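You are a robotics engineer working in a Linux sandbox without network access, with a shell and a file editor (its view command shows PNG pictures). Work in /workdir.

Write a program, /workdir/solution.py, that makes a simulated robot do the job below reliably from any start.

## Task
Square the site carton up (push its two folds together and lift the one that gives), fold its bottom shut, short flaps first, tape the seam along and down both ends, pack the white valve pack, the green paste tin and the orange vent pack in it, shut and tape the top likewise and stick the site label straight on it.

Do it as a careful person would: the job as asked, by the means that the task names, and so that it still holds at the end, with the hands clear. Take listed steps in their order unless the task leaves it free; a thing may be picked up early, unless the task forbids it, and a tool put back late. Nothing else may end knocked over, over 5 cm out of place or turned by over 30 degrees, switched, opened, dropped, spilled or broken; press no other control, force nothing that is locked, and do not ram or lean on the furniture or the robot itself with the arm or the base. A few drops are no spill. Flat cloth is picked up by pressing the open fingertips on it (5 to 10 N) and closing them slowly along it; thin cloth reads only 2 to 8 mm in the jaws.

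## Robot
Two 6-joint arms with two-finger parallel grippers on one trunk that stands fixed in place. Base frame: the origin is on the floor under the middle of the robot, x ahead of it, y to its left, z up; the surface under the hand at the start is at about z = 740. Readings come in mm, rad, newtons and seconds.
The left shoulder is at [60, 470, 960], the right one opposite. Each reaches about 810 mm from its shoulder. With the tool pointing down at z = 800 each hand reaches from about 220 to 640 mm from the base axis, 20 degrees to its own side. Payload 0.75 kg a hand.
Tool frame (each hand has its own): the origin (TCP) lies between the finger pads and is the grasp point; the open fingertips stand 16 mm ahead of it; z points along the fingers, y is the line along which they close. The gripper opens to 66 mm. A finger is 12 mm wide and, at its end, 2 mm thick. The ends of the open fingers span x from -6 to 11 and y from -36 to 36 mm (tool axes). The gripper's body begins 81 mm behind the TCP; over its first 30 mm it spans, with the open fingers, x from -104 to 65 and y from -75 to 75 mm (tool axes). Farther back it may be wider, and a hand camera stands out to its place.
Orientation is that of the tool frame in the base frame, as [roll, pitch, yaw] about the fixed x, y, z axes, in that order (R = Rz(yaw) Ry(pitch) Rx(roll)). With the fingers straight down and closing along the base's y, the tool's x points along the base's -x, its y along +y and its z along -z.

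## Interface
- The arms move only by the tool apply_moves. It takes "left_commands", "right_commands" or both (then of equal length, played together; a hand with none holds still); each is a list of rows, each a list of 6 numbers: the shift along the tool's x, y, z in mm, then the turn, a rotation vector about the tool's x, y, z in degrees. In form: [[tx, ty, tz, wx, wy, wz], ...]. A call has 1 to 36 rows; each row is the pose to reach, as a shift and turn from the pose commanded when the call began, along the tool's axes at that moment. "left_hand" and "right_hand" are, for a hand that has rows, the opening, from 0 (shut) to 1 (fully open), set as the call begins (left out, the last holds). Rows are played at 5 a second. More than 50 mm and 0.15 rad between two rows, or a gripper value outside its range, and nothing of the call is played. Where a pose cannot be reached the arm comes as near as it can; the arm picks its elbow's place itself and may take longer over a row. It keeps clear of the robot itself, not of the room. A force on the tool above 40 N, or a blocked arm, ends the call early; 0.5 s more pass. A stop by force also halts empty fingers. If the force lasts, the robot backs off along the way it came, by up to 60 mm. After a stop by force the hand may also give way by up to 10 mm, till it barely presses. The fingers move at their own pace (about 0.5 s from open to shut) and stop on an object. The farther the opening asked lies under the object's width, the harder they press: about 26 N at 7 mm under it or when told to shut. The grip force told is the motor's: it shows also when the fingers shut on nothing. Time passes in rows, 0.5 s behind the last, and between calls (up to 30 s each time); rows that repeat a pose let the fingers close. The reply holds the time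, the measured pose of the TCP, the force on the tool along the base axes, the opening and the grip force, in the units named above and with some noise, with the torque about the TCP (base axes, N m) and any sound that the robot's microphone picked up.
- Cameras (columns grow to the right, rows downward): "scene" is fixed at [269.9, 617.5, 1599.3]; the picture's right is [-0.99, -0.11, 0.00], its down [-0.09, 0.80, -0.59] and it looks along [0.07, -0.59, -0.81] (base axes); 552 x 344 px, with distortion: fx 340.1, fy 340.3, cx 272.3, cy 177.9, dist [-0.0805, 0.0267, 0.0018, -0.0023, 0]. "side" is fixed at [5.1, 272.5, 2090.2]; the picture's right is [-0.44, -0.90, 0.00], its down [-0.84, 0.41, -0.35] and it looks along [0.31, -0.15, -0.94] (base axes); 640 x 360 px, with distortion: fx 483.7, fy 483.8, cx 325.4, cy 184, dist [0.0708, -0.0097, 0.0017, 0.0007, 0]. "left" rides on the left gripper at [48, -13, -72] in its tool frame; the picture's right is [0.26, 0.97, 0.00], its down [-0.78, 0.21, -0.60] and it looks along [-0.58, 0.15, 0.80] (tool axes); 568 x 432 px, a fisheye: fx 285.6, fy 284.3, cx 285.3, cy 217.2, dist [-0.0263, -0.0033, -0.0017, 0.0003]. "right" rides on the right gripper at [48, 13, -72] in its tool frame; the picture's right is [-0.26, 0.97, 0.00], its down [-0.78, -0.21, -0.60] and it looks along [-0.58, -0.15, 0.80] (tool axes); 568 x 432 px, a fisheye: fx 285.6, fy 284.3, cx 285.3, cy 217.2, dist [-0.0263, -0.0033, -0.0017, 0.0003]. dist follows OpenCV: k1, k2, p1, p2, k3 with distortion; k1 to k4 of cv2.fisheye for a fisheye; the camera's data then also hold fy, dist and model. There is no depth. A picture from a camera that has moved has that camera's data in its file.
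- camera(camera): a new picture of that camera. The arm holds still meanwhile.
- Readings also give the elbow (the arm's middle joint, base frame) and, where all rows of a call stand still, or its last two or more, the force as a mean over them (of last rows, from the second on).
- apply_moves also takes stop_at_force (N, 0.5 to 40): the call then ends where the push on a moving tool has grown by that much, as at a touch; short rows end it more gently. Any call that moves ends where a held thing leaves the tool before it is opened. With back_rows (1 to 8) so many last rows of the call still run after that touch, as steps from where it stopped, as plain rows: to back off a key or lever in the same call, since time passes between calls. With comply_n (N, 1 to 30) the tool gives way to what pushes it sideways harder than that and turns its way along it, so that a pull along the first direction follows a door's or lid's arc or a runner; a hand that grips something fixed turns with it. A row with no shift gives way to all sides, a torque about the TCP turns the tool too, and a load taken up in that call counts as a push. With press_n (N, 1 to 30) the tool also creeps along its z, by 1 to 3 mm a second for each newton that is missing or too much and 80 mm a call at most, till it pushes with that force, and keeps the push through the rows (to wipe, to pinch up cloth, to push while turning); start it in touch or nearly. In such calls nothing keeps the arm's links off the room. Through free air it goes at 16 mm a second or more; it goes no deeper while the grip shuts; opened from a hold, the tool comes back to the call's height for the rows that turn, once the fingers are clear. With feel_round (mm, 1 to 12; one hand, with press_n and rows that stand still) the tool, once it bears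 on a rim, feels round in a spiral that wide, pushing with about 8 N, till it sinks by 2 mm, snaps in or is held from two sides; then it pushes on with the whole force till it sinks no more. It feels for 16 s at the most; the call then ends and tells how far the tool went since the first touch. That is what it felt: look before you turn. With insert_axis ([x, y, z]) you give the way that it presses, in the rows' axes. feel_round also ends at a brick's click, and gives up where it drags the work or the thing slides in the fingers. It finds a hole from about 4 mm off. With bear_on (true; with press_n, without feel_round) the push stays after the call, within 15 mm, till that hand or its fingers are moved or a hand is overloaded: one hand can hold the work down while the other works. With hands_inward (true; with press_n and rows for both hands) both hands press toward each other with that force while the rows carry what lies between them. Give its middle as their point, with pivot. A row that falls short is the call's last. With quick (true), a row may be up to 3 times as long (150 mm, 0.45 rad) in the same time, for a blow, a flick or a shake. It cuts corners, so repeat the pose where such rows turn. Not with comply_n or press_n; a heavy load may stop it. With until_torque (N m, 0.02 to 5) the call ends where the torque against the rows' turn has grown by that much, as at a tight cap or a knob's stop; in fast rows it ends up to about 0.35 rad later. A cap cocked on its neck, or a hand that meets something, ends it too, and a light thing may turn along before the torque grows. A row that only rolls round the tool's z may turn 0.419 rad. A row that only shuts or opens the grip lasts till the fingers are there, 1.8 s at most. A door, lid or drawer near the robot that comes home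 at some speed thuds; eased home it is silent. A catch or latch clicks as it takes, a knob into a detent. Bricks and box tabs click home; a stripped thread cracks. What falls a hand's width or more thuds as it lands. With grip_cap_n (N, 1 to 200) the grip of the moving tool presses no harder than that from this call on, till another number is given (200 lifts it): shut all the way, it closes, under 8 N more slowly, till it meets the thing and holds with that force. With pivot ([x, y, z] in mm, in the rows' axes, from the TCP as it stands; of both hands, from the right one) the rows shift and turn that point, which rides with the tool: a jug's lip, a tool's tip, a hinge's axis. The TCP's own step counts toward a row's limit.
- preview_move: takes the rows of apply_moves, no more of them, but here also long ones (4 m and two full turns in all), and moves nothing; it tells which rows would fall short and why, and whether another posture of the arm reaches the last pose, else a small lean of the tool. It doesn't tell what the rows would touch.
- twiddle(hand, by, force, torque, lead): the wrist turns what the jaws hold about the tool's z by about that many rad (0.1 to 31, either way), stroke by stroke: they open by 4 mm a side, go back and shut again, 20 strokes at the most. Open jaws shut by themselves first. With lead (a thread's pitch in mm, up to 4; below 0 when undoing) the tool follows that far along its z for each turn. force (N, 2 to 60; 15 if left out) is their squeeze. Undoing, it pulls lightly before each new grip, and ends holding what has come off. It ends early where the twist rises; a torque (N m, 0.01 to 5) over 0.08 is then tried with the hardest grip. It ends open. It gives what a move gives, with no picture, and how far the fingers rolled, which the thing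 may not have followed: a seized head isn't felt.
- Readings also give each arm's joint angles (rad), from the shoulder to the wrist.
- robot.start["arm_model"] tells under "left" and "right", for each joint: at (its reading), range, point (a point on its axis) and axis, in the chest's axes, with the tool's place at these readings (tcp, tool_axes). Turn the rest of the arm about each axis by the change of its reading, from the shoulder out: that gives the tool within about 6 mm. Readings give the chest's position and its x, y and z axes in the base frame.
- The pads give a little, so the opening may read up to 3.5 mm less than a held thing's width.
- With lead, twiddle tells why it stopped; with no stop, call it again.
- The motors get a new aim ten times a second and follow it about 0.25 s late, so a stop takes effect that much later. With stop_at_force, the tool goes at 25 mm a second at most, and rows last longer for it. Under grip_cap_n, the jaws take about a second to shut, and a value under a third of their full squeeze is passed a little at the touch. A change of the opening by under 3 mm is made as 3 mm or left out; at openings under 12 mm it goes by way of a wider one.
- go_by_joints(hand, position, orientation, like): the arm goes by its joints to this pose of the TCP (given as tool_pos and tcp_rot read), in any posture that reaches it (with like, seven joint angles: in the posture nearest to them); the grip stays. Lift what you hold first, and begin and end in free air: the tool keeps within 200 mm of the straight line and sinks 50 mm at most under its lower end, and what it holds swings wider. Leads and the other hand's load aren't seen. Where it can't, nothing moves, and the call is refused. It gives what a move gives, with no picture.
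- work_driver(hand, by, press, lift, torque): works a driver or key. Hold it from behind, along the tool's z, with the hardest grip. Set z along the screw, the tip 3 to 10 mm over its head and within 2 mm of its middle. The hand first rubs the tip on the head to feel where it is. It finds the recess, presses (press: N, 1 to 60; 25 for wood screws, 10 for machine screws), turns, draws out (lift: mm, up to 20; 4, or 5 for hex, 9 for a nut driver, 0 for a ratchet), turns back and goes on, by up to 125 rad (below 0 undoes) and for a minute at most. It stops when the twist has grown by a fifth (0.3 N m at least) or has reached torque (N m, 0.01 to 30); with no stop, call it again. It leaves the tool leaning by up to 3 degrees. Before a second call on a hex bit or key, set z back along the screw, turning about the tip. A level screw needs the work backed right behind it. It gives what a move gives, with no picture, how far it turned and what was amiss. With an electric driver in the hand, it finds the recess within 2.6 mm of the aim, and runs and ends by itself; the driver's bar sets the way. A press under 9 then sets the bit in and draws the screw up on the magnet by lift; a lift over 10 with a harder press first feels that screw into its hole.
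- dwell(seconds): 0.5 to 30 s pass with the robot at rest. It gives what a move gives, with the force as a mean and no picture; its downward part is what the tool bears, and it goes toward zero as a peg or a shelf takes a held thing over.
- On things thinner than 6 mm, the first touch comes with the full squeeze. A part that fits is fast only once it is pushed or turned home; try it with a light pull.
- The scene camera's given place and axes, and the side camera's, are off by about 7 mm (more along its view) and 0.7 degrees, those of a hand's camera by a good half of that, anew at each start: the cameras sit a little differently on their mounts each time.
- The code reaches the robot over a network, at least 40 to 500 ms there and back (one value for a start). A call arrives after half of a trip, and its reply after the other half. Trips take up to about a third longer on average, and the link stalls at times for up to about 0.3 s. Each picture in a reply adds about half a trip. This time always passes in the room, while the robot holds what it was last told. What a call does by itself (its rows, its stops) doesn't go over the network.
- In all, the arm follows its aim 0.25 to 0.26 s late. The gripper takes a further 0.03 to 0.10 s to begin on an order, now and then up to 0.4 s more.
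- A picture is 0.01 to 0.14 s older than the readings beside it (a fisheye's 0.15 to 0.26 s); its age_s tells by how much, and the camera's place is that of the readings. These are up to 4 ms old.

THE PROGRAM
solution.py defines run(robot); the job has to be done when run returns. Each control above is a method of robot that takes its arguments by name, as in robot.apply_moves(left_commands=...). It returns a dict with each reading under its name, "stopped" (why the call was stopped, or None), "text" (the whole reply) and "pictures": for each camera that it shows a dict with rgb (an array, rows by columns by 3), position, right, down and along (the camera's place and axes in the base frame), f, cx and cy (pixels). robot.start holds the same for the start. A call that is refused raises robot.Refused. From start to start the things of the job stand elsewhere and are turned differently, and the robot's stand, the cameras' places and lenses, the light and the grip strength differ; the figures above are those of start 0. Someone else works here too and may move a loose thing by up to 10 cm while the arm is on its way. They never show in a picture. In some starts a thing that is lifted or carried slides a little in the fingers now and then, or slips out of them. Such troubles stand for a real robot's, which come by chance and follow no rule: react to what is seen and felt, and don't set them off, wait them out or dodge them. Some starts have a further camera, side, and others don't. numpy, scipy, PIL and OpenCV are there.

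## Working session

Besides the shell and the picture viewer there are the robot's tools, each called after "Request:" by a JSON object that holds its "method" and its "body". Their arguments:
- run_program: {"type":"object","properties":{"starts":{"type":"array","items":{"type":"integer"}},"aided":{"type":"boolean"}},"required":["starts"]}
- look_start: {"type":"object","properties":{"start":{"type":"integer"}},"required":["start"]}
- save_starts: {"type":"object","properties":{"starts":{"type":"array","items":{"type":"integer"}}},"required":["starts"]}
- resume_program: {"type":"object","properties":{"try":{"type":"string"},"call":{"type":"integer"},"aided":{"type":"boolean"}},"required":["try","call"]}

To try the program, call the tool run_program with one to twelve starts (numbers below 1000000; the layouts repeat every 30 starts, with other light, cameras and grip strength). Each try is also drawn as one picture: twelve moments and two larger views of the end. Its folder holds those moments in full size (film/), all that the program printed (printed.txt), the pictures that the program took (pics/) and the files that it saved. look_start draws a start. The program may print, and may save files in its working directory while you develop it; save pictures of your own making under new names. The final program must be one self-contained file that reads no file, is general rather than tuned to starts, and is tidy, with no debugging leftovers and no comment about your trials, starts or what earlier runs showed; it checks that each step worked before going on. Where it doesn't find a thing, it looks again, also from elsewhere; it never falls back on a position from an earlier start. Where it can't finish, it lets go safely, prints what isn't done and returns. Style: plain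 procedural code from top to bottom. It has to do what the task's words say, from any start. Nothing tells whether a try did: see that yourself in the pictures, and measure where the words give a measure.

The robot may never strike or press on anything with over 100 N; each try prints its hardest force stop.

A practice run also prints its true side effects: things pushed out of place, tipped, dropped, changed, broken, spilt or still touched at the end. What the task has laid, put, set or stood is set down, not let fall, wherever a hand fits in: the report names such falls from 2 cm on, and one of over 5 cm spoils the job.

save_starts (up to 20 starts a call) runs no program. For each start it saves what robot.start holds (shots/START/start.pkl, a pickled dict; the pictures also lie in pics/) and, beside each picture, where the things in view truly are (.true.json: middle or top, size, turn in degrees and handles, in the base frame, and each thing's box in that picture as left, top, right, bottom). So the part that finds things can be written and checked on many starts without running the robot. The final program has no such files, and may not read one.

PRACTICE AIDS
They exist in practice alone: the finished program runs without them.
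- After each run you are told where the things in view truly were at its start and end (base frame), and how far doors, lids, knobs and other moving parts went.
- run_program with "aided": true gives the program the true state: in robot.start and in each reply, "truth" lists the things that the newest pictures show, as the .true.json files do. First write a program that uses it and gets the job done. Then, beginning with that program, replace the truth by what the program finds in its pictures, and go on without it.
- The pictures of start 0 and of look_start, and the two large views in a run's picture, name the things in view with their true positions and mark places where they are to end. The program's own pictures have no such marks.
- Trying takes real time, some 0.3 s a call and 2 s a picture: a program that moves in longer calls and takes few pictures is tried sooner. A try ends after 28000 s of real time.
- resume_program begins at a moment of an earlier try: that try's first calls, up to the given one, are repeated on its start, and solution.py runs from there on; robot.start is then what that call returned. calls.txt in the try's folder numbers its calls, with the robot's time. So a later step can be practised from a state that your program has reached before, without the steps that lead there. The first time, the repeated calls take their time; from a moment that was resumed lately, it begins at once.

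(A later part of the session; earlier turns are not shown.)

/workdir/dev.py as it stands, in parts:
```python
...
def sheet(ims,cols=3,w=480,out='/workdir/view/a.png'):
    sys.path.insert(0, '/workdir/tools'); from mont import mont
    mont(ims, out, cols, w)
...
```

```bash
cd /workdir; cat src/i_goods.py src/l_pack.py src/z_run.py
```

```text
# ---------------------------------------------------------------- handling the goods and the gun

BENCH_LENGTH = 1300.0


def on_bench(balls, inset):
    from_front, from_left = balls[:, 0] - S["edge"], S["left edge"] - balls[:, 1]
    return min(from_front.min(), from_left.min(), BENCH_LENGTH - from_left.max()) > inset


def good_balls(name, T):
    return outline(shape(name, T)[:1], 20)


def spread_for(name):
    return min(66, size_of(name)[1] + 17)


def rate_grip(hand, name, T, grip):
    """How well a hand takes a good that stands at T."""
    return margin(hand, [backed(T @ grip, 60), T @ grip, shifted(T @ grip, 30 * Z)], ("bench", name), spread_for(name))


def grips_for(name, T, tightest=3):
    """The hands and grips that can take a good at T; awkward ones only if no plain one has room."""
    slide, rated = {"valve pack": 22, "paste tin": 6, "vent pack": 9}[name], []
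    for depth, roll, along in product((15, 11), (0, 10, -10), (0, slide, -slide)):
        for lean, hand, heading in product((0, 24, 12, 36, 48), (L, R), headings(name)):
            grip = good_grip(name, heading, lean, along, roll, depth)
            rated.append((rate_grip(hand, name, T, grip) - abs(roll) / 3 + (depth - 15) / 2, hand, grip))
        if sum(rating > 12 for rating, hand, _ in rated if hand == L) > 3:
            break
    least = max(min(12, max(rating for rating, hand, _ in rated if hand == L) - 4), tightest)
    return sum(([(hand, grip) for rating, h, grip in rated if h == hand and rating > least][:12] for hand in SIDE), [])


def take_good(hand, name, grip):
    """Pick a good up, where it has just been seen. Returns the tool's pose in its frame."""
    travel(hand, backed(S["at"][name] @ grip, 60), width=spread_for(name))
    if not still_there(name, hand):
        raise Trouble(f"the {name} is no longer where it was")
    T = S["at"][name] @ grip
    follow({hand: [backed(T, 25), T]}, 50)
    settle(hand, T, 3)
    if np.abs(set_grip(hand, 0, 8, grip_cap_n=10) + 1 - np.array(size_of(name)[1:])).min() > 5:
        raise Trouble(f"the {name} was not caught squarely")
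    taken = inv(S["at"][name]) @ tool(hand)
    taken = taken @ pose((inv(taken) @ grip)[1, 3] * Y)
    del S["room"][name]
    carry(hand, good_balls(name, inv(taken)), 1.0)
    S["in hand"] = (hand, name, taken)
    follow({hand: [shifted(T, 30 * Z)]}, 50)
    return taken


def check_hold():
    hand, name, _ = S["in hand"]
    if opening(hand) < 12:
        raise Trouble(f"the {name} has slipped out of the fingers")


def release():
    """Open the hand that holds a thing, which is then where the hand has brought it."""
    hand, name, taken = S.pop("in hand")
    T = tool(hand) @ inv(taken)
    set_grip(hand, 54 if name == "tape gun" else spread_for(name), grip_cap_n=200)
    carry(hand)
    note(name, placed(*T[:2, 3], yaw_of(T)))


def set_down(place):
    """Lower the thing in the hand onto the bench, and lift the hand off."""
    hand, _, taken = S["in hand"]
    T = place @ taken
    check_hold()
    follow({hand: [shifted(T, 8 * Z)]}, 50)
    if (tool(hand) - T)[2, 3] < 14:
        follow({hand: [shifted(T, -1 * Z)]}, 20, push={hand: -1.5 * Z})
    release()
    follow({hand: [shifted(T, 65 * Z)]}, 70)
    set_grip(hand, 66, 1)


def move_good(name, suits, tightest=3):
    """Take a good to the nearest free place that suits. False if no hand can do so at present."""
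    T, things = S["at"][name], room(("bench", "stand", name))
    grips = grips_for(name, T, tightest)
    spots = sorted(product(np.arange(S["edge"] + 40, 620, 20), range(-120, 560, 20)),
                   key=lambda p: np.hypot(*(p - T[:2, 3])))
    for (x, y), spin in product(spots, (0, 25, -25, 50, -50, 75, -75, 100, -100, 125, -125)) if grips else ():
        place = placed(x, y, yaw_of(T) + spin)
        balls = good_balls(name, place)
        if on_bench(balls, 10) and distance(balls, things) > 30 and suits(place):
            rating, (hand, grip) = choose(lambda hand, grip: rate_grip(hand, name, place, grip), grips, 10)
            if rating >= 10:
                travel(hand, shifted(place @ take_good(hand, name, grip), 30 * Z), speed=130)
                set_down(place)
                return True
    return False


def plan_shove(name, point, way, by):
    """A hand and its poses to push a thing some mm along a way with shut fingers, from a point on its side on."""
    def poses(heading, lean, spin):
        start = tip_at(point - 24 * way, turn(heading * Z) @ axes([sind(lean), 0, -cosd(lean)], x=-X) @ turn(spin * Z))
        return [backed(start, 70), start, shifted(start, (by + 18) * way), shifted(start, by * way)]

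    def rate(hand, *option):
        return worst((lambda: margin(hand, poses(*option)[:2], ("bench",), 0),
                      lambda: margin(hand, poses(*option)[1:], ("bench", name), 0)))

    rating, (hand, *option) = choose(rate, product(SIDE, range(-90, 91, 30), (20, 35, 48), (0, 90, -90)), 7)
    return rating, hand, poses(*option)


def shove(name, hand, poses):
    travel(hand, poses[0], then=poses, width=0)
    settle(hand, poses[0])
    follow({hand: poses[1:]}, 30)
    note(name, shifted(S["at"][name], (poses[-1] - poses[1])[:3, 3]))
    withdraw(hand, 70, 40)
    set_grip(hand, 66, 1)


def shove_good(name):
    """Push a good that stands too tight to be gripped out into the open. False if that cannot be done."""
    T, things = S["at"][name], room(("bench", "stand", name))
    keep = min(4, distance(good_balls(name, T), things) - 3)
    for by, side in product((30, 55, 80, 110), range(0, 360, 30 if is_round(name) else 90)):
        way = T[:3, :3] @ turn(side * Z) @ X
        places = [shifted(T, d * way) for d in np.linspace(0, by, 7)]
        swept = np.vstack([good_balls(name, place) for place in places])
        if on_bench(swept, 0) and distance(swept, things) > keep:
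            rating, *plan = plan_shove(name, T[:3, 3] - size_of(name)[side // 90 % 2] / 2 * way + 12 * Z, way, by)
            if rating > 2 and any(rate_grip(hand, name, places[-1], grip) > 10
                                  for hand, grip in grips_for(name, places[-1])):
                shove(name, *plan)
                return True
    return False


def make_room(zones):
    """Move the goods and the gun out of some blocks. Returns the goods that have to stay in them."""
    def clear(name, T, by):
        return distance(good_balls(name, T), zones) > by

    for _ in range(9):
        blocking = [name for name in GOODS if not clear(name, S["at"][name], 0)]
        for name in blocking:
            see(name)
            if clear(name, S["at"][name], 0) or move_good(name, lambda T: clear(name, T, 15)):
                break
        else:
            if not any(shove_good(name) for name in blocking if not grips_for(name, S["at"][name])):
                break
    G = S["at"]["tape gun"]
    if distance(moved(G, GUN_BALLS), zones) < 0 or rate_gun(G, GUN_GRIP) < 10:
        take_gun()
        places = product(np.arange(S["edge"] + 130, 600, 25), range(-720, -440, 25), (15, 25, 5))
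        places = sorted(places, key=lambda p: np.hypot(*(p[:2] - G[:2, 3])) + abs(p[2] - 15))
        lay_gun([placed(*p) for p in places], lambda T: min(distance(moved(T, GUN_BALLS), zones) + 5, rate_gun(T, GUN_GRIP)))
    return set(blocking)


def rate_gun(G, grip):
    return margin(R, [shifted(G @ grip, rise * Z) for rise in (0, 70)], ("bench", "tape gun"), 54)


def askew(skew):
    G = S["at"]["tape gun"]
    return turned(G, at(G, GUN_GRIP[:3, 3]), skew * Z)


def plan_gun():
    return choose(lambda slant, skew: rate_gun(askew(skew), gun_grip(slant)), product((45, 39, 33), (0, 5, -5, 9, -9)), 8)


def by_the_tail(G, sense, lean, stride, unlean):
    """The hand's way from the end of the lying gun's handle up to where the gun hangs, a stride nearer to its nose."""
    foot = placed(*at(G, [-115, -18, 29])[:2], yaw_of(G))
    arc = [(share * stride, z, lean) for share, z in ((0, 23), (0, 110), (0, 193), (0.37, 240), (0.82, 272), (1, 325))]
    return [foot @ pose([x, 0, z], axes([sind(a), 0, -cosd(a)], y=sense * np.sign(G[2, 2]) * Y))
            for x, z, a in arc + [(stride, 325, lean - unlean)]]


def dangling(A, B, laps):
    """The hand's way between two poses with the gun hanging from it: the line of its jaws stays level."""
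    spin = wrap(yaw_of(B @ spun(90 * Z)) - yaw_of(A @ spun(90 * Z))) + 360 * laps
    poses = [between(A, turned(B, B[:3, 3], -spin * Z), t) for t in np.linspace(0, 1, 9)]
    return [turned(T, T[:3, 3], spin * k / 8 * Z) for k, T in enumerate(poses)]


def plan_trailing(G):
    """A hand and its ways to lift the gun by the tail, carry it and trail it down, if possible where it can be taken."""
    things, skip = room(("bench", "stand", "tape gun")), ("bench", "tape gun")

    def ways(hand, T, sense, strides, unlean):
        options = [by_the_tail(T, sense, *manner, unlean) for manner in product((0, 15, -15, 30, -30, 42, -42), strides)]
        return [way for way in options if margin(hand, way, skip, 54) > 3][:4]

    ups = {(hand, sense): ways(hand, G, sense, (150, 60, 220), 0) for hand, sense in product((R, L), (1, -1))}
    spots = sorted(product(np.arange(S["edge"] + 130, 620, 50), range(-660, -330, 60)),
                   key=lambda p: np.hypot(*(p - S["gun rest"][:2, 3])))
    handy = [T for T in around(S["gun rest"])[:12:2] + [placed(*p, yaw) for yaw in (15, 45, 70) for p in spots]
             if rate_gun(T, GUN_GRIP) > 12]
    halfway = [placed(*p, yaw_of(G) + spin) for spin in (90, -90, 180) for p in spots]
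    for place, (hand, sense) in product(handy + halfway + [placed(x, -60, 15) for x in (560, 480)], ups):
        if ups[hand, sense] and on_bench(moved(place, GUN_BALLS[7:]), 10) and distance(moved(place, GUN_BALLS), things) > 15:
            for down, up, laps in product(ways(hand, place, sense, (150,), 25), ups[hand, sense], (0, 1, -1)):
                across = dangling(up[-1], down[-1], laps)
                hanging = np.vstack([moved(pose(T[:3, 3]), lattice([0], [0], [-130, -240], 65)) for T in across])
                if margin(hand, across, skip, 54) > 3 and distance(hanging, things) > 0:
                    return hand, up, across, down[::-1], place
    return None


def trail_gun(hand, up, across, down, place):
    """Lift a gun that lies badly by the end of its handle, so that it swings down, and trail it onto its proper face."""
    travel(hand, shifted(up[0], 70 * Z), then=up + down, width=54)
    follow({hand: up[:1]}, 50)
    settle(hand, up[0])
    if abs(set_grip(hand, 0, 8, grip_cap_n=10) - 22) > 4:
        raise Trouble("the tape gun's handle was missed")
    carry(hand, np.zeros((0, 4)), 4.0)
    follow({hand: up[1:]}, 60)
    follow({hand: across[1:]}, 80)
    set_grip(hand, 0, 8, grip_cap_n=200)  # held firmly, the gun leans with the hand, and does not come down on end
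    follow({hand: down[1:]}, 50)
    set_grip(hand, 54, grip_cap_n=200)
    carry(hand)
    note("tape gun", place)
    withdraw(hand, 0, 70)


def draw_gun(G):
    """Press on the top of the gun's roll and draw it into the open; a gun that stands on edge is tipped over by that."""
    lies, things = abs(G[2, 2]) > 0.5, room(("bench", "stand", "tape gun", "leaflet"))
    top = at(G, [34, 8, 29]) + (25 if lies else 55) * Z
    inward = unit(([S["edge"] + 180, -480, 0] - top) * [1, 1, 0])
    if lies:
        pulls = [by * turn(aside * Z) @ inward for by in (140, 90, 50) for aside in (0, 30, -30, 60, -60)]
    else:
        pulls = sorted((75 * G[:3, 2], -75 * G[:3, 2]), key=lambda pull: -pull @ inward)

    def poses(pull, hand, tilt):
        way = unit((top - SHOULDER[hand][:3, 3]) * [1, 1, 0])
        T = tip_at(top + 8 * unit(pull) + 5 * sind(tilt) * Z, axes(way * sind(tilt) - Z * cosd(tilt), x=-way))
        return [shifted(T, 40 * Z), T, shifted(T, pull / 2), shifted(T, pull)]

    def rate(pull, hand, tilt):
        balls = moved(shifted(G, pull), GUN_BALLS)
        return worst((lambda: distance(balls, things) if on_bench(balls[7:], 0) else -99,
                      lambda: margin(hand, poses(pull, hand, tilt), ("bench", "tape gun"), 24)))

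    rating, (pull, hand, tilt) = choose(rate, product(pulls, (R, L), (20, 35, 48)), 10)
    if rating < 0:
        raise Trouble("the tape gun lies where it cannot be taken")
    above, on, *drawn = poses(pull, hand, tilt)
    travel(hand, above, then=drawn, width=24)
    follow({hand: [on]}, 40, push={hand: 0 * Z})
    bear({hand: -8 * Z})
    follow({hand: drawn[:1]}, 40, push={hand: -8 * Z})
    follow({hand: drawn[1:]}, 40, push={hand: -8 * Z})
    ease_off(hand, 50)


def recover_gun():
    """Find the gun where it has fallen, and lay it so that it is out of the way and can be taken as before."""
    for needed in (8, 8, 8, 4, 0, 0, -4):
        G = search("tape gun")
        if G[2, 2] > 0.5 and plan_gun()[0] >= needed:
            S["fallen"].remove("tape gun")
            if np.hypot(*(G - S["gun rest"])[:2, 3]) > 60:
                take_gun()
                lay_gun(around(S["gun rest"]))
            return
        plan = abs(G[2, 2]) > 0.5 and plan_trailing(G)
        if plan:
            trail_gun(*plan)
        else:
            draw_gun(G)
    raise Trouble("the tape gun could not be laid right")


def take_gun():
    """Pick the gun up by its handle; where the wrist needs it, the hand comes askew and the jaws turn the gun."""
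    upturned = see("tape gun", (R,))[2, 2] < 0.5
    rating, (slant, skew) = plan_gun()
    if upturned or rating < -8:
        S["fallen"].add("tape gun")
        raise Trouble("the tape gun cannot be gripped as it lies")
    travel(R, shifted(askew(skew) @ gun_grip(slant), 70 * Z), width=54)
    if not still_there("tape gun", R):
        raise Trouble("the tape gun is no longer where it was")
    T = askew(skew) @ gun_grip(slant)
    follow({R: [shifted(T, 35 * Z), T]}, 50)
    settle(R, T, 1)
    if abs(set_grip(R, 0, 5, grip_cap_n=200) - 22) > 4:
        raise Trouble("the tape gun's handle was missed")
    del S["room"]["tape gun"]
    S["gun slant"], views = slant, [look(R)]
    S["gun parallax"] = fit(lambda p: shape("tape gun", tool(R) @ pose(p) @ inv(gun_grip(slant))),
                            [0, 0, 0], [5, 5, 5], views, (), 20, 8)[0]
    hold_gun(gun_grip(51))
    follow({R: [shifted(T, 70 * Z)]}, 40)


def hold_gun(taken):
    S["in hand"] = (R, "tape gun", taken)
    carry(R, moved(inv(taken), GUN_BALLS), 4.0, at(inv(taken), [15, -5, 29]), at(inv(taken), ROLLER))


def see_held_gun():
    """Find how the gun lies in the jaws, which it turns in under its own weight.

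    False if it has slid too far to work with."""
    check_hold()
    taken, views = S["in hand"][2], [look(R)]

    def varied(p):
        return shifted(turned(taken, taken[:3, 3], p[3:]), p[:3])

    def best(guesses, spread):
        tries = [fit(lambda p: shape("tape gun", tool(R) @ pose(S["gun parallax"]) @ inv(varied(p))),
                     [along, 0, out, 0, droop, 0], spread, views, (), 20, 8) for along, out, droop in guesses]
        return max(tries, key=lambda t: t[1] - 0.002 * np.linalg.norm(t[0]))[:2]

    near = best(((0, 0, 0), (0, 0, 8), (0, 0, -8), (-12, 0, -8), (12, 0, 0)), [4, 0.5, 1.5, 1.5, 6, 0.7])
    far = best(product((-24, -8, 8), (0, 14), (-25, -10, 5, 20)), [8, 0.5, 6, 1.5, 8, 0.7])
    numbers, share = far if far[1] > max(near[1] + 0.12, 0.48) else near
    if share > 0.4:
        hold_gun(varied(numbers))
    off = gap(gun_grip(51), S["in hand"][2])
    return abs(off[2]) < 8 and abs(off[4]) < 14


def rate_rest(T):
    """How well the gun can lie at a place and be taken from there."""
    balls = moved(T, GUN_BALLS)
    return worst((lambda: 99 if on_bench(balls[7:], 25) and on_bench(balls, -25) else -99,
                  lambda: distance(balls, room(("bench", "stand", "tape gun"))),
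                  lambda: rate_gun(T, gun_grip(S["gun slant"]))))


def lay_gun(places, suits=lambda T: 99):
    """Lay the gun down at the first of some places that has room and suits."""
    _, (place,) = choose(lambda T: worst((lambda: rate_rest(T), lambda: suits(T))), [(T,) for T in places], 18)
    travel(R, shifted(place @ gun_grip(S["gun slant"]), 70 * Z), speed=120)
    see_held_gun()
    S["gun rest"] = place
    S["in hand"] = (R, "tape gun", pose(S["in hand"][2][:3, 3], gun_grip(S["gun slant"])[:3, :3]))
    set_down(place)


def around(T):
    """Places close to one, the closest first."""
    options = sorted(product((0, 14, -14, 24), (0, -14, 14), (0, 6, -6, 12, -12)),
                     key=lambda d: np.hypot(*d[:2]) + 2 * abs(d[2]))
    return [placed(T[0, 3] + dx, T[1, 3] + dy, yaw_of(T) + spin) for dx, dy, spin in options]


# ---------------------------------------------------------------- packing

def plan_taking(name, T):
    return choose(lambda heading: rate_grip(R, name, T, packing_grip(name, heading)), product(headings(name)))


def seen_inside(name):
    """Whether a look into the open carton from above shows a good in it."""
    K = S["carton"]["K"]
    views = first_sight(R, (aimed(R, at(K, [0, 15, -HEIGHT / 2]), away * turn(heading * Z) @ turn(slope * Y) @ X, roll)
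                            for away, slope, heading, roll in product((300, 340), (84, 76), (35, 10, 60), (0, 30, -30))))
    score = spot(THINGS[name][:1], views, K[:3, 3], np.full(2, 130), list(yaw_of(K) + np.arange(-90, 90, 15)),
                 lambda points: (np.abs(at(inv(K), points)[..., :2]) < [95, 60]).all(2))[0][0]
    return score > 0.17


def pack(name):
    """Bring a good within the right hand's reach, and set it on the carton's floor."""
    def handy(T):
        return plan_taking(name, T)[0] > 14

    if name in S["packed"]:
        return
    S["work"] = plan_packing(MOVABLE)
    place_carton(lambda K: 99 if np.hypot(*(K - S["work"])[:2, 3]) < 15 and abs(yaw_of(K) - yaw_of(S["work"])) < 6 else 0)
    for _ in range(5):
        rating, (heading,) = plan_taking(name, see(name))
        if rating > 6:
            break
        if not (move_good(name, handy) or shove_good(name) or move_good(name, handy, -6)):
            raise Trouble(f"the {name} cannot be brought within reach")
    take_good(R, name, packing_grip(name, heading))
    box = S["carton"]
    inward, outward = stowing(box["K"], name, 38 * (sind(box["upper"][NEAR]) - sind(box["upper"][FAR])))
    travel(R, inward[0], then=inward, speed=150)
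    settle(R, inward[0])
    check_hold()
    width = opening(R)
    follow({R: inward[1:3]}, 60)
    settle(R, inward[2])
    follow({R: inward[3:4]}, 40)
    if opening(R) > width + 0.7:
        raise Trouble(f"the {name} has caught on the carton")
    follow({R: inward[4:]}, 25, push={R: -1.5 * Z})
    check_hold()
    release()
    del S["room"][name]
    S["packed"].add(name)
    follow({R: outward}, 60)
    if not seen_inside(name):
        S["doubts"].append(f"the {name} was let go in the carton but not seen there")


# ---------------------------------------------------------------- the label

def check_label():
    """Measure how the label lies on the carton's top."""
    views = [view for hand in SIDE for view in peer(hand, at(S["carton"]["K"], HEIGHT / 2 * Z), 320)]
    K = note_carton(fit_carton(S["carton"], views)[0])["K"]
    place, share, _ = fit(lambda p: [part(K @ placed(*p, HEIGHT / 2), (114, 76, 1), "white")],
                          [0, 32, 0], [20, 20, 10], views, CARTON, 20)
    print(f"Label: {place[2]:.1f} degrees askew")
    if share < 0.4 or abs(place[2]) > 6:
        S["doubts"].append("the label was not seen to lie straight on the carton")


def stick_label():
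    """Peel the label off the feeder, lay it on the carton's top beside the seam and dab it down."""
    K = place_carton(lambda K: plan_label(K)[0])["K"]
    see("feeder", (L,))
    (skew,) = plan_label(K)[1]
    travel(L, peeling(skew)[0], width=24)
    settle(L, peeling(skew)[0], 1)
    follow({L: peeling(skew)[1:2]}, 30)
    settle(L, peeling(skew)[1], 1)
    set_grip(L, 0, 4, grip_cap_n=200)
    follow({L: peeling(skew)[2:]}, 30)
    if stains([look(L)], at(S["at"]["feeder"], grid([-20, -30, 75], 5 * X, 5 * Y, 15, 13)), "white").mean() > 0.6:
        raise Trouble("the label has stayed on the feeder")
    carry(L, lattice([0, 15, 25], [-35, 0, 35], [30, 70, 110], 10))
    travel(L, laying(K, -28, 80, skew), speed=130)
    settle(L, laying(K, -28, 80, skew))
    follow({L: [laying(K, x, height, skew) for x, height in ((-28, 50), (-36, 35), (-42, 18), (-44, 6))]}, 25)
    carry(L)

    def dab(x, y, rise=0.0):
        return K @ tip_at([x, 34 + y, HEIGHT / 2 + 1 + rise], axes([0, 0.2, -1], x=-Y))

    press_down(R, dab(25, 0), 6, 0)
    set_grip(L, 7)
    follow({L: [laying(K, -74, 6, skew)]}, 20)
    follow({L: [laying(K, -104, 30, skew)]}, 40)
    travel(L, PARKED, width=66)
    for x, y in ((0, 0), (-38, 0), (-42, 24), (0, 26), (42, 24), (42, -24), (0, -26), (-42, -24)):
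        ease_off(R, 14)
        follow({R: [dab(x, y, 14)]}, 80)
        follow({R: [dab(x, y)]}, 40, push={R: 0 * Z})
        bear({R: -8 * Z})
    ease_off(R, 60)
    check_label()


# ---------------------------------------------------------------- the job

def put_gun_back():
    if "tape gun" in S["fallen"] or np.abs(gap(S["at"]["tape gun"], S["gun home"])).max() > 20:
        take_gun()
        lay_gun(around(S["gun home"]))


def park():
    for hand in SIDE:
        travel(hand, PARKED, width=66)


STEPS = (("look the bench over", take_stock),
         ("make room", prepare_squaring),
         ("square the carton up", square_up),
         ("stand it up", stand_up),
         ("fold its bottom shut", lambda: shut_end(138)),
         ("tape the bottom", lambda: tape_shut("bottom", 138)),
         ("turn it over", turn_over),
         *((f"pack the {name}", lambda name=name: pack(name)) for name in GOODS),
         ("fold its top shut", lambda: shut_end(130)),
         ("tape the top", lambda: tape_shut("top", 130)),
         ("stick the label on", stick_label),
         ("put the tape gun back", put_gun_back),
         ("clear the hands", park))


def lift_clear(hand):
    """Take a hand away from what it touches: straight up out of the carton, or else back along its fingers."""
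    T = tool(hand)
    inside = "carton" in S and (np.abs(at(inv(S["carton"]["K"]) @ T, TIP)) < [105, 70, 50]).all()
    withdraw(hand, *((0, 170) if inside else (70, 60)), 50)


def let_go():
    """After a mishap: stop pushing, put down what is still held, and take both hands clear."""
    if any(S["push"][hand].any() for hand in SIDE):
        bear({hand: 0 * Z for hand in SIDE})
    take_readings(S["robot"].dwell(seconds=1.5))
    for hand in SIDE:
        trust_reading(hand)
    holder, name, taken = S.get("in hand", (None, None, None))
    if holder and opening(holder) < 12:
        del S["in hand"]
        S["at"][name] = placed(*(tool(holder) @ inv(taken))[:2, 3], 0)
        S["fallen"].add(name)
        holder = None
    for hand in SIDE:
        if hand != holder:
            carry(hand)
            set_grip(hand, min(66, opening(hand) + 24), grip_cap_n=200)
            if np.abs(joints(hand) - PARKED).max() > 0.1:
                lift_clear(hand)
    if holder:
        withdraw(holder, 0, 170 if name in GOODS and "carton" in S else 40)
        if name in GOODS:
            travel(holder, shifted(S["at"][name] @ taken, 30 * Z), speed=130)
            set_down(S["at"][name])
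        else:
            lay_gun(around(S["at"][name]))
    park()


def gather():
    """Find again what has slipped out of a hand. A gun that cannot be laid right is left, so that other steps can go on."""
    for name in sorted(S["fallen"] & set(GOODS)):
        if "carton" in S and see_carton(S["carton"]) and seen_inside(name):
            S["packed"].add(name)
        else:
            search(name)
        S["fallen"].remove(name)
    if "tape gun" in S["fallen"] and S.setdefault("gun tries", 0) < 3:
        S["gun tries"] += 1
        recover_gun()
        S["gun tries"] = 0


def attempt(step):
    """Do a step; after a mishap, free the hands and begin it anew from what is then seen."""
    for S["mishaps"] in range(6):
        try:
            gather()
            return step()
        except (Trouble, S["robot"].Refused) as trouble:
            print("Mishap:", trouble)
            for _ in range(3):
                try:
                    let_go()
                    break
                except (Trouble, S["robot"].Refused) as further:
                    print("While letting go:", further)
    raise Trouble("too many mishaps")


def run(robot):
    begin(robot)
    for k, (name, step) in enumerate(STEPS):
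        try:
            attempt(step)
        except Trouble:
            print("Not done:", "; ".join(name for name, _ in STEPS[k:]))
            return
    print("Not done for certain: " + "; ".join(S["doubts"]) if S["doubts"] else "The carton is packed, taped and labelled.")
```

```bash
cd /workdir; ls runs/099_start119/pics | grep png | tail -40 | tr '\n' ' '; echo; wc -l runs/099_start119/calls.txt; tail -110 runs/099_start119/calls.txt | cut -c1-170
```

```text
383_right.png 406_left.png 410_right.png 413_left.png 416_right.png 429_left.png 433_right.png 436_left.png 439_right.png 442_left.png 457_left.png 461_right.png 464_right.png 489_left.png 492_right.png 503_left.png 507_right.png 510_left.png 514_right.png 518_right.png 527_left.png 530_right.png 533_left.png 537_right.png 540_right.png 550_left.png 553_right.png 556_left.png 560_right.png 563_right.png 572_left.png 576_right.png 579_left.png 583_right.png 586_right.png 595_left.png 598_right.png 601_left.png 605_right.png 609_right.png 
562 runs/099_start119/calls.txt
453 967.3 s dwell
454 967.5 s camera
455 970.8 s apply_moves
456 972.2 s apply_moves
457 973.3 s dwell
458 973.5 s camera
459 977.0 s apply_moves
460 978.1 s dwell
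461 978.2 s camera
462 981.4 s apply_moves
463 984.7 s apply_moves
464 985.9 s dwell
465 986.0 s camera
466 988.4 s apply_moves
467 989.5 s dwell
468 989.7 s camera
469 991.9 s dwell
470 993.2 s apply_moves
471 994.4 s apply_moves
472 998.3 s apply_moves
473 999.1 s apply_moves
474 1003.5 s apply_moves
475 1008.4 s apply_moves
476 1009.6 s dwell
477 1009.7 s camera
478 1012.6 s apply_moves
479 1013.8 s dwell
480 1013.9 s camera
481 1018.0 s apply_moves
482 1019.1 s dwell
483 1019.3 s camera
484 1022.9 s apply_moves
485 1025.9 s apply_moves
486 1027.1 s dwell
487 1027.2 s camera
488 1029.8 s apply_moves
489 1031.0 s dwell
490 1031.1 s camera
491 1033.3 s dwell
492 1034.6 s apply_moves
493 1035.8 s apply_moves
494 1039.7 s apply_moves
495 1040.5 s apply_moves
496 1045.0 s apply_moves
497 1050.0 s apply_moves
498 1051.1 s dwell
499 1051.2 s camera
500 1054.2 s apply_moves
501 1055.3 s dwell
502 1055.4 s camera
503 1059.5 s apply_moves
504 1060.7 s dwell
505 1060.8 s camera
506 1064.3 s apply_moves
507 1067.4 s apply_moves
508 1068.5 s dwell
509 1068.7 s camera
510 1071.3 s apply_moves
511 1072.4 s dwell
512 1072.5 s camera
513 1074.8 s dwell
514 1076.0 s apply_moves
515 1077.2 s apply_moves
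516 1081.1 s apply_moves
517 1082.0 s apply_moves
518 1086.2 s apply_moves
519 1091.5 s apply_moves
520 1092.6 s dwell
521 1092.7 s camera
522 1095.3 s apply_moves
523 1096.4 s dwell
524 1096.6 s camera
525 1100.5 s apply_moves
526 1101.7 s dwell
527 1101.8 s camera
528 1105.5 s apply_moves
529 1108.2 s apply_moves
530 1109.3 s dwell
531 1109.5 s camera
532 1112.1 s apply_moves
533 1113.2 s dwell
534 1113.4 s camera
535 1115.6 s dwell
536 1116.8 s apply_moves
537 1118.1 s apply_moves
538 1122.0 s apply_moves
539 1122.8 s apply_moves
540 1127.3 s apply_moves
541 1132.8 s apply_moves
542 1133.9 s dwell
543 1134.0 s camera
544 1136.5 s apply_moves
545 1137.7 s dwell
546 1137.8 s camera
547 1141.7 s apply_moves
548 1142.8 s dwell
549 1143.0 s camera
550 1146.5 s apply_moves
551 1149.2 s apply_moves
552 1150.3 s dwell
553 1150.5 s camera
554 1153.1 s apply_moves
555 1154.2 s dwell
556 1154.4 s camera
557 1156.6 s dwell
558 1157.8 s apply_moves
559 1159.1 s apply_moves
560 1162.9 s apply_moves
561 1163.8 s apply_moves
562 1168.0 s apply_moves
```

```bash
cd /workdir; cat > tools/sheet2.py <<'EOF'
import sys, cv2, numpy as np
d=sys.argv[1]; names=sys.argv[2:]
ims=[]
for n in names:
    im=cv2.imread(f"runs/{d}/pics/{n}.png"); im=cv2.resize(im,(568,432)); cv2.putText(im,n,(5,20),0,0.7,(0,0,255),2); ims.append(im)
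while len(ims)%3: ims.append(np.zeros_like(ims[0]))
cv2.imwrite("view/sheet.png",np.vstack([np.hstack(ims[i:i+3]) for i in range(0,len(ims),3)]))
EOF
python3 tools/sheet2.py 099_start119 457_left 461_right 464_right 510_left 514_right 518_right
```

```text
(no output)
```

View /workdir/view/sheet.png

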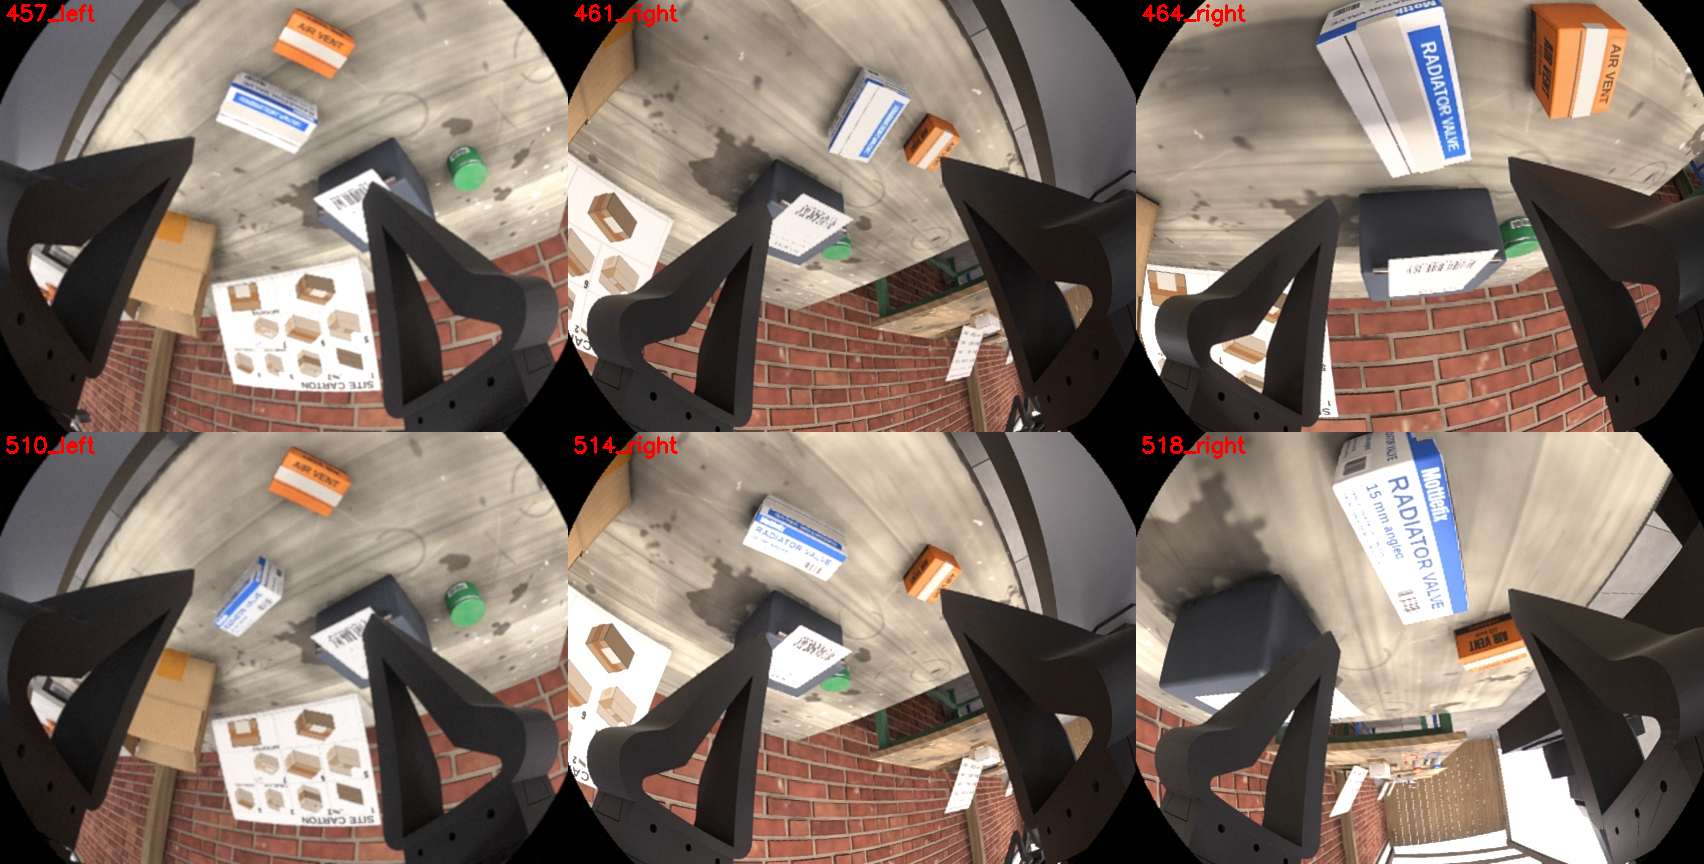

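```bash
cd /workdir; grep -n "def good_grip" -A62 src/f_poses.py; cat dev.py | head -150; cat tools/stub.sh
```

```text
104:def good_grip(name, heading, lean, slide=0.0, roll=0.0, depth=15.0):
105-    """The tool in a good's frame, with the fingertips some way down its sides."""
106-    rotation = turn(roll * X) @ axes([sind(lean), 0, -cosd(lean)], x=-X)
107-    return spun(heading * Z) @ tip_at([lean / 4 + slide, 0, size_of(name)[2] - depth], rotation)
108-
109-
110-def packing_grip(name, heading=0):
111-    return good_grip(name, heading, 27, {"valve pack": 17, "paste tin": -3, "vent pack": 3}[name], 0, 13)
112-
113-
114-def headings(name):
115-    return range(0, 360, 15) if is_round(name) else (0, 180)
116-
117-
118-def stowing(K, name, middle=0.0):
119-    """The packing hand's ways into the carton and out again: it enters in the middle and leans toward an end."""
120-    end, grip = {"valve pack": -1, "paste tin": 1, "vent pack": 0}[name], packing_grip(name)
121-
122-    def hand(x, y, rise, tilt):
123-        foot = [x + (99 + size_of(name)[2] / 2) * sind(tilt), y - grip[0, 3],
124-                8 - HEIGHT / 2 + rise + size_of(name)[1] / 2 * abs(sind(tilt))]
125-        return K @ pose(foot, turn(-tilt * Y) @ turn(90 * Z)) @ grip
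126-
127-    inward = [hand(middle, 18, 185, 0), hand(middle, 20, 110, 0), hand(middle, 30, 48, 0),
128-              hand(25 * end, 31, 26, 19 * end), hand(25 * end, 31, 3, 19 * end)]
129-    return inward, [hand(25 * end, 31, 35, 19 * end), hand(middle, 30, 60, 0), hand(middle, 30, 185, 0)]
130-
131-
132-def laying(K, x, height, skew):
133-    """The left hand with the label's near end at x over the carton's top."""
134-    return K @ pose([x + 42, 32, HEIGHT / 2 + height]) @ label_grip(skew)
"""development harness: loads src/*.py into one namespace, logs calls, saves checkpoints for resume"""
import glob, pickle, os, json, sys, time, traceback
for _f in sorted(glob.glob('/workdir/src/*.py')):
    exec(compile(open(_f).read(), _f, 'exec'), globals())
np.set_printoptions(precision=1, suppress=True, linewidth=200)
NM={'flat carton':'site carton','feeder':'site label','tape gun':'blue tape gun','leaflet':'carton leaflet','valve pack':'white valve pack','paste tin':'green paste tin','vent pack':'orange vent pack'}
LOG=[None]
def log(*a):
    s=' '.join(f'{x:.1f}' if isinstance(x,float) else str(x) for x in a)
    if LOG[0]: LOG[0].write(f"{S['robot'].n:4d} {s}\n"); LOG[0].flush()
    else: print(s)
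SKIP=('play','follow','swing','g','bear','set_grip','where','<lambda>','<listcomp>','go','run','settle','look','<module>','wrapped')
def where():
    return '/'.join([f.name for f in traceback.extract_stack() if f.name not in SKIP and '/workdir/src' in f.filename][-2:])
class Counted:
    def __init__(s, robot, n=0): s.r = robot; s.n = n; s.start = robot.start; s.Refused = robot.Refused; s.truth = {}; s.note(robot.start); s.fresh=[]
    def note(s, r):
        for t in r.get('truth') or []: s.truth[t['name']] = dict(t, call=s.n)
    def __getattr__(s, k):
        f = getattr(s.r, k)
        def g(**kw):
            s.n += 1; os.makedirs('replies',exist_ok=True)
            if s.n<=REPLAY[1]:
                src=os.path.realpath(f'/workdir/runs/{REPLAY[0]}/replies/{s.n}.pkl'); kind,r=pickle.load(open(src,'rb')); os.symlink(src,f'replies/{s.n}.pkl')
                assert kind==k,f'replay differs at {s.n}: {kind} was recorded, {k} is asked'
            else:
                r = f(**kw); r={a:b for a,b in r.items() if a!='pictures' or k=='camera'}; pickle.dump((k,r),open(f'replies/{s.n}.pkl','wb'))
            s.note(r); s.fresh = r.get('truth') or s.fresh
            if r.get('stopped'): log('  [stopped:', r['stopped'][:90], where(), ']')
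            extra = [l[:150] for l in r.get('text', '').split('\n') if l and not l.startswith(('clock', 'left_', 'right_', 'chest', 'taken', 'left joints', 'right joints','stop','heard: rip'))]
            if extra: log('  [', extra, where(), ']')
            fr=[x for x in traceback.extract_stack() if '/workdir/src' in x.filename and x.name not in SKIP]
            t=f"{s.n} {k[:6]} {fr[-1].name if fr else ''}:{fr[-1].lineno if fr else ''} "+(kw.get('camera') or '')
            for h in SIDE:
                if h+'_commands' in kw: t+=f" {h[0].upper()}{len(kw[h+'_commands'])} {np.array(r[h+'_tool_pos']).round()} F{np.array(r[h+'_force']).round()} w{r[h+'_grip_width']}"
            open('trace.txt','a').write(t+' '+' '.join(l for l in r.get('text','').split('\n') if l.startswith('heard'))+'\n')
            return r
        return g
REPLAY=['',0]
def live(): return S['robot'].n>=REPLAY[1]
def checkpoint(name):
    r = S['robot']; d = {k: v for k, v in S.items() if k != 'robot'}; tr = os.path.basename(os.getcwd())
    pickle.dump((d, r.n, r.truth, tr), open(f'/workdir/state/{name}.pkl', 'wb')); log('CHECKPOINT', name, tr, r.n)
def offline(name):
    import types
    d, n, truth, tr = pickle.load(open(f'/workdir/state/{name}.pkl', 'rb')); S.update({"parts":dict(THINGS),"fallen":set(),"packed":set(),**d},mishaps=0,doubts=[]); 'gun home' in S and S.setdefault('gun rest',S['at']['tape gun']); S['robot']=types.SimpleNamespace(truth=truth,n=n,tr=tr); return truth
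def restore(robot, name):
    truth=offline(name); S['robot'] = Counted(robot, S['robot'].n); S['robot'].truth = {**truth, **S['robot'].truth}
def surveyed(n):
    T=offline(f'cal{n}'); S.update(pickle.load(open(f'/workdir/data/found{n}.pkl','rb')))
    for h in SIDE: carry(h)
    S['gun home']=S['gun rest']=S['at']['tape gun']
    return T
def startno(): return int(os.getcwd().split('start')[-1].split('_')[0])
def tru(name): return S['robot'].truth[name]
def truthpose(T,name):
    t=T.get(NM[name])
    if not t: return None
    G=placed(*t['centre'][:2],t['yaw'])
    return {'flat carton':G@pose(75*X),'feeder':G@spun(90*Z),'leaflet':G@spun(90*Z)@pose(-96*X)}.get(name,G)
def frame_fit():
    """rigid map from the truth's frame to mine, from the things found in the survey"""
    P=[(truthpose(S['robot'].truth,n)[:3,3],S['at'][n][:3,3]) for n in THINGS if n!='leaflet' and NM[n] in S['robot'].truth]
    a,b=np.array(P).transpose(1,0,2)
    S['frame']=placed(*least_squares(lambda p:(at(placed(*p,0),a)-b)[:,:2].ravel(),np.zeros(3),loss='soft_l1').x,0)
def mine(p): return at(S.get('frame',np.eye(4)),p)
def peek(cams=('scene',)):
    for c in cams: S['robot'].camera(camera=c)
def carton_error(box,age=4):
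    """truth minus model: shift, turn, true upper flaps, true shear"""
    T=S['robot'].truth; H={(s,e):hinge(box,s,e)[:3,3] for s in range(4) for e in(1,-1)}; a=[]; b=[]; up=np.full(4,np.nan); low=up.copy()
    for n,t in T.items():
        if n.endswith('flap') and t['call']>=S['robot'].n-age:
            p=mine(t['pivot']); k=min(H,key=lambda k:np.linalg.norm(H[k]-p)); a.append(H[k]); b.append(p); (up if k[1]>0 else low)[k[0]]=t['now']
    if len(a)<3: return None
    a,b=np.array(a),np.array(b); Rm=Rotation.align_vectors(b-b.mean(0),a-a.mean(0))[0].as_matrix()
    d=b.mean(0)+Rm@(box['K'][:3,3]-a.mean(0))-box['K'][:3,3]
    w=[T[k] for k in('site carton left wall','site carton right wall') if k in T]
    return d,angles(Rm),up,low,max(w,key=lambda t:t['call'])['now']-90
def true_K(box):
    e=carton_error(box); return pose(box['K'][:3,3]+e[0],turn(e[1])@box['K'][:3,:3])
def carton_report(box,label=''):
    e=carton_error(box); K=box['K']
    if e: log(label,'K',K[:3,3].round(),round(yaw_of(K)),'err',e[0],e[1],'upper',box['upper'].round(),'true',e[2].round(),'shear %.0f/%.0f'%(box['shear'],e[4]))
    else: log(label,'K',K[:3,3].round(),round(yaw_of(K)),'upper',box['upper'].round(),'shear %.0f'%box['shear'])
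def gun_true():
    t=tru('blue tape gun'); R0=(tool(R)@inv(S['in hand'][2]))[:3,:3]; c=np.array(t['centre']); h=np.array(t['handles'][0])-c
    def res(w):
        M=turn(w)@R0
        return np.r_[(M@[-93,-18,0]-h)/0.5,(np.degrees(np.arccos(np.clip(M[2,2],-1,1)))-t['tilt'])/0.4,wrap(yaw_of(M)-t['yaw'])*np.hypot(*M[:2,0])/0.4,w/50]
    return S['frame']@pose(c,turn(least_squares(res,np.zeros(3)).x)@R0)@pose(-29*Z)
def wrap_fn(name,after):
    f=globals()[name]
    def wrapped(*a,**k):
        r=f(*a,**k)
        try: after(r,*a,**k)
        except Exception as e: log('   (report failed',name,repr(e)[:80],')')
        return r
    globals()[name]=wrapped
def spy(*names):
    """after each live move made directly by these functions, take a picture and log the truth"""
    def after(r,paths,*a,**k):
        fr=[x for x in traceback.extract_stack() if '/workdir/src' in x.filename and x.name not in SKIP]
        if fr[-1].name not in names: return
        if not live() and pickle.load(open(f"/workdir/runs/{REPLAY[0]}/replies/{S['robot'].n+1}.pkl",'rb'))[0]!='camera': return
        peek(); T=S['robot'].truth; t=T['site carton']; e=carton_error(S['carton'],0) if 'carton' in S and fr[-1].name!='open_fold' else None
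        s=f"   {fr[-1].name}:{fr[-1].lineno}"+''.join(f" {h[0].upper()} lag{gap(forward(h,S['aim'][h]),tool(h))[:3]} F{force(h).round()} w{opening(h)}" for h in paths)
        w=max((T[k] for k in('site carton left wall','site carton right wall')),key=lambda t:t['call'])['now']
        if e and fr[-1].name!='fold_over': s+=f" K{e[0].round()}{e[1].round()} up{e[2].round()} sh{e[4]:.0f}"
        else: s+=f" C{t['centre']} y{t['yaw']} t{t['tilt']} wall {w}"
        if S.get('in hand',(0,0))[1]=='tape gun' and 'carton' in S and T['blue tape gun']['call']==S['robot'].n:
            K=true_K(S['carton']) if e else S['carton']['K']; G=inv(K)@gun_true(); s+=f" roller{at(G,ROLLER)} pitch {np.degrees(np.arctan2(-G[2,0],G[2,1])):.0f} axle{np.degrees(np.arcsin(G[[0,2],2])).round()} {' '.join(x[7:] for x in S['reply']['text'].split(chr(10)) if x.startswith('heard'))} seam{(inv(S['carton']['K'])@S.get('seam',K))[[0,2],3]}"
        log(s)
    wrap_fn('play',after)
def watch():
    def a_fit(r,box,views,*a,**k):
        S['share']=r[1]; os.path.exists(f"fit{S['robot'].n}.pkl") or pickle.dump((box,[{k:v for k,v in w.items() if k not in('tones','clear')} for w in views],a,k,{k:v for k,v in S.items() if k!='robot'},S['robot'].truth,S['robot'].n),open(f"fit{S['robot'].n}.pkl",'wb'))
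    wrap_fn('fit_carton',a_fit)
    wrap_fn('see_carton',lambda r,*a,**k:carton_report(r,f"{where().split('/')[-1]} share {S['share']:.2f}"))
    def a_see(r,name,*a,**k):
        T=S['at'][name]; G=truthpose(S['robot'].truth,name) if S['robot'].fresh else None
        log(where().split('/')[-1],name,r is not False,T[:2,3].round(),round(yaw_of(T)),*(('err',(mine(G[:3,3])-T[:3,3])[:2],float(wrap(yaw_of(S['frame']@G)-yaw_of(T),180))) if G is not None else ()))
    wrap_fn('see',a_see); wrap_fn('still_there',a_see)
    def a_gun(r,*a):
        G=tool(R)@inv(S['in hand'][2]); log('held gun',r,'off grip',gap(GUN_GRIP,S['in hand'][2]),*(('roller err',at(gun_true(),ROLLER)-at(G,ROLLER)) if S['robot'].fresh else ()))
    wrap_fn('see_held_gun',a_gun)
    def a_best(r,*a,**k):
        if where().endswith('fold_over'): log('fork check',round(r[0]['shear']),'%.2f'%r[1],*(('true',carton_error(r[0])[4]) if carton_error(r[0]) else ()))
    wrap_fn('fit_carton',a_best)
    wrap_fn('plan_stop',lambda r,*a,**k:k and log('stop',r))
    f=globals()['let_go']
    def noted_let_go():
        e=sys.exc_info()[1]; log('   AT',' < '.join(f'{f.name}:{f.lineno}' for f in traceback.extract_tb(e.__traceback__)[::-1] if f.name not in SKIP)); peek(); f()
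    globals()['let_go']=noted_let_go
def go(robot,first=0,last=99,tag='s',source=None,before=None,replay=('',0),retry=False):
    """run the steps first..last with a checkpoint after each"""
    REPLAY[:]=replay; n=startno(); LOG[0]=open('log.txt','w'); globals()['print']=log
    if first==0: begin(Counted(robot))
    elif source=='cal':
        surveyed(n); t=S['robot']; S['robot']=Counted(robot,t.n); S['robot'].truth=t.truth; frame_fit()
    else: restore(robot,source or f'{tag}{n}_{first}')
    watch()
    if before: before()
    for k in range(first,min(last+1,len(STEPS))):
        log('==',k,STEPS[k][0],'t=%.0f'%S['reply']['clock'])
        try: attempt(STEPS[k][1]) if retry else STEPS[k][1]()
        except Exception as e:
            log('FAILED',repr(e),' < '.join(f'{f.name}:{f.lineno}' for f in traceback.extract_tb(e.__traceback__)[::-1] if f.name!='wrapped')); peek(); return
        if k==0 and S['robot'].truth: frame_fit()
        checkpoint(f'{tag}{n}_{k+1}')
#!/bin/bash
printf "import sys; sys.path.insert(0,'/workdir')\nfrom dev import *\ndef run(robot): go(robot,$1)\n" > /workdir/solution.py; cat /workdir/solution.py | tail -1
```

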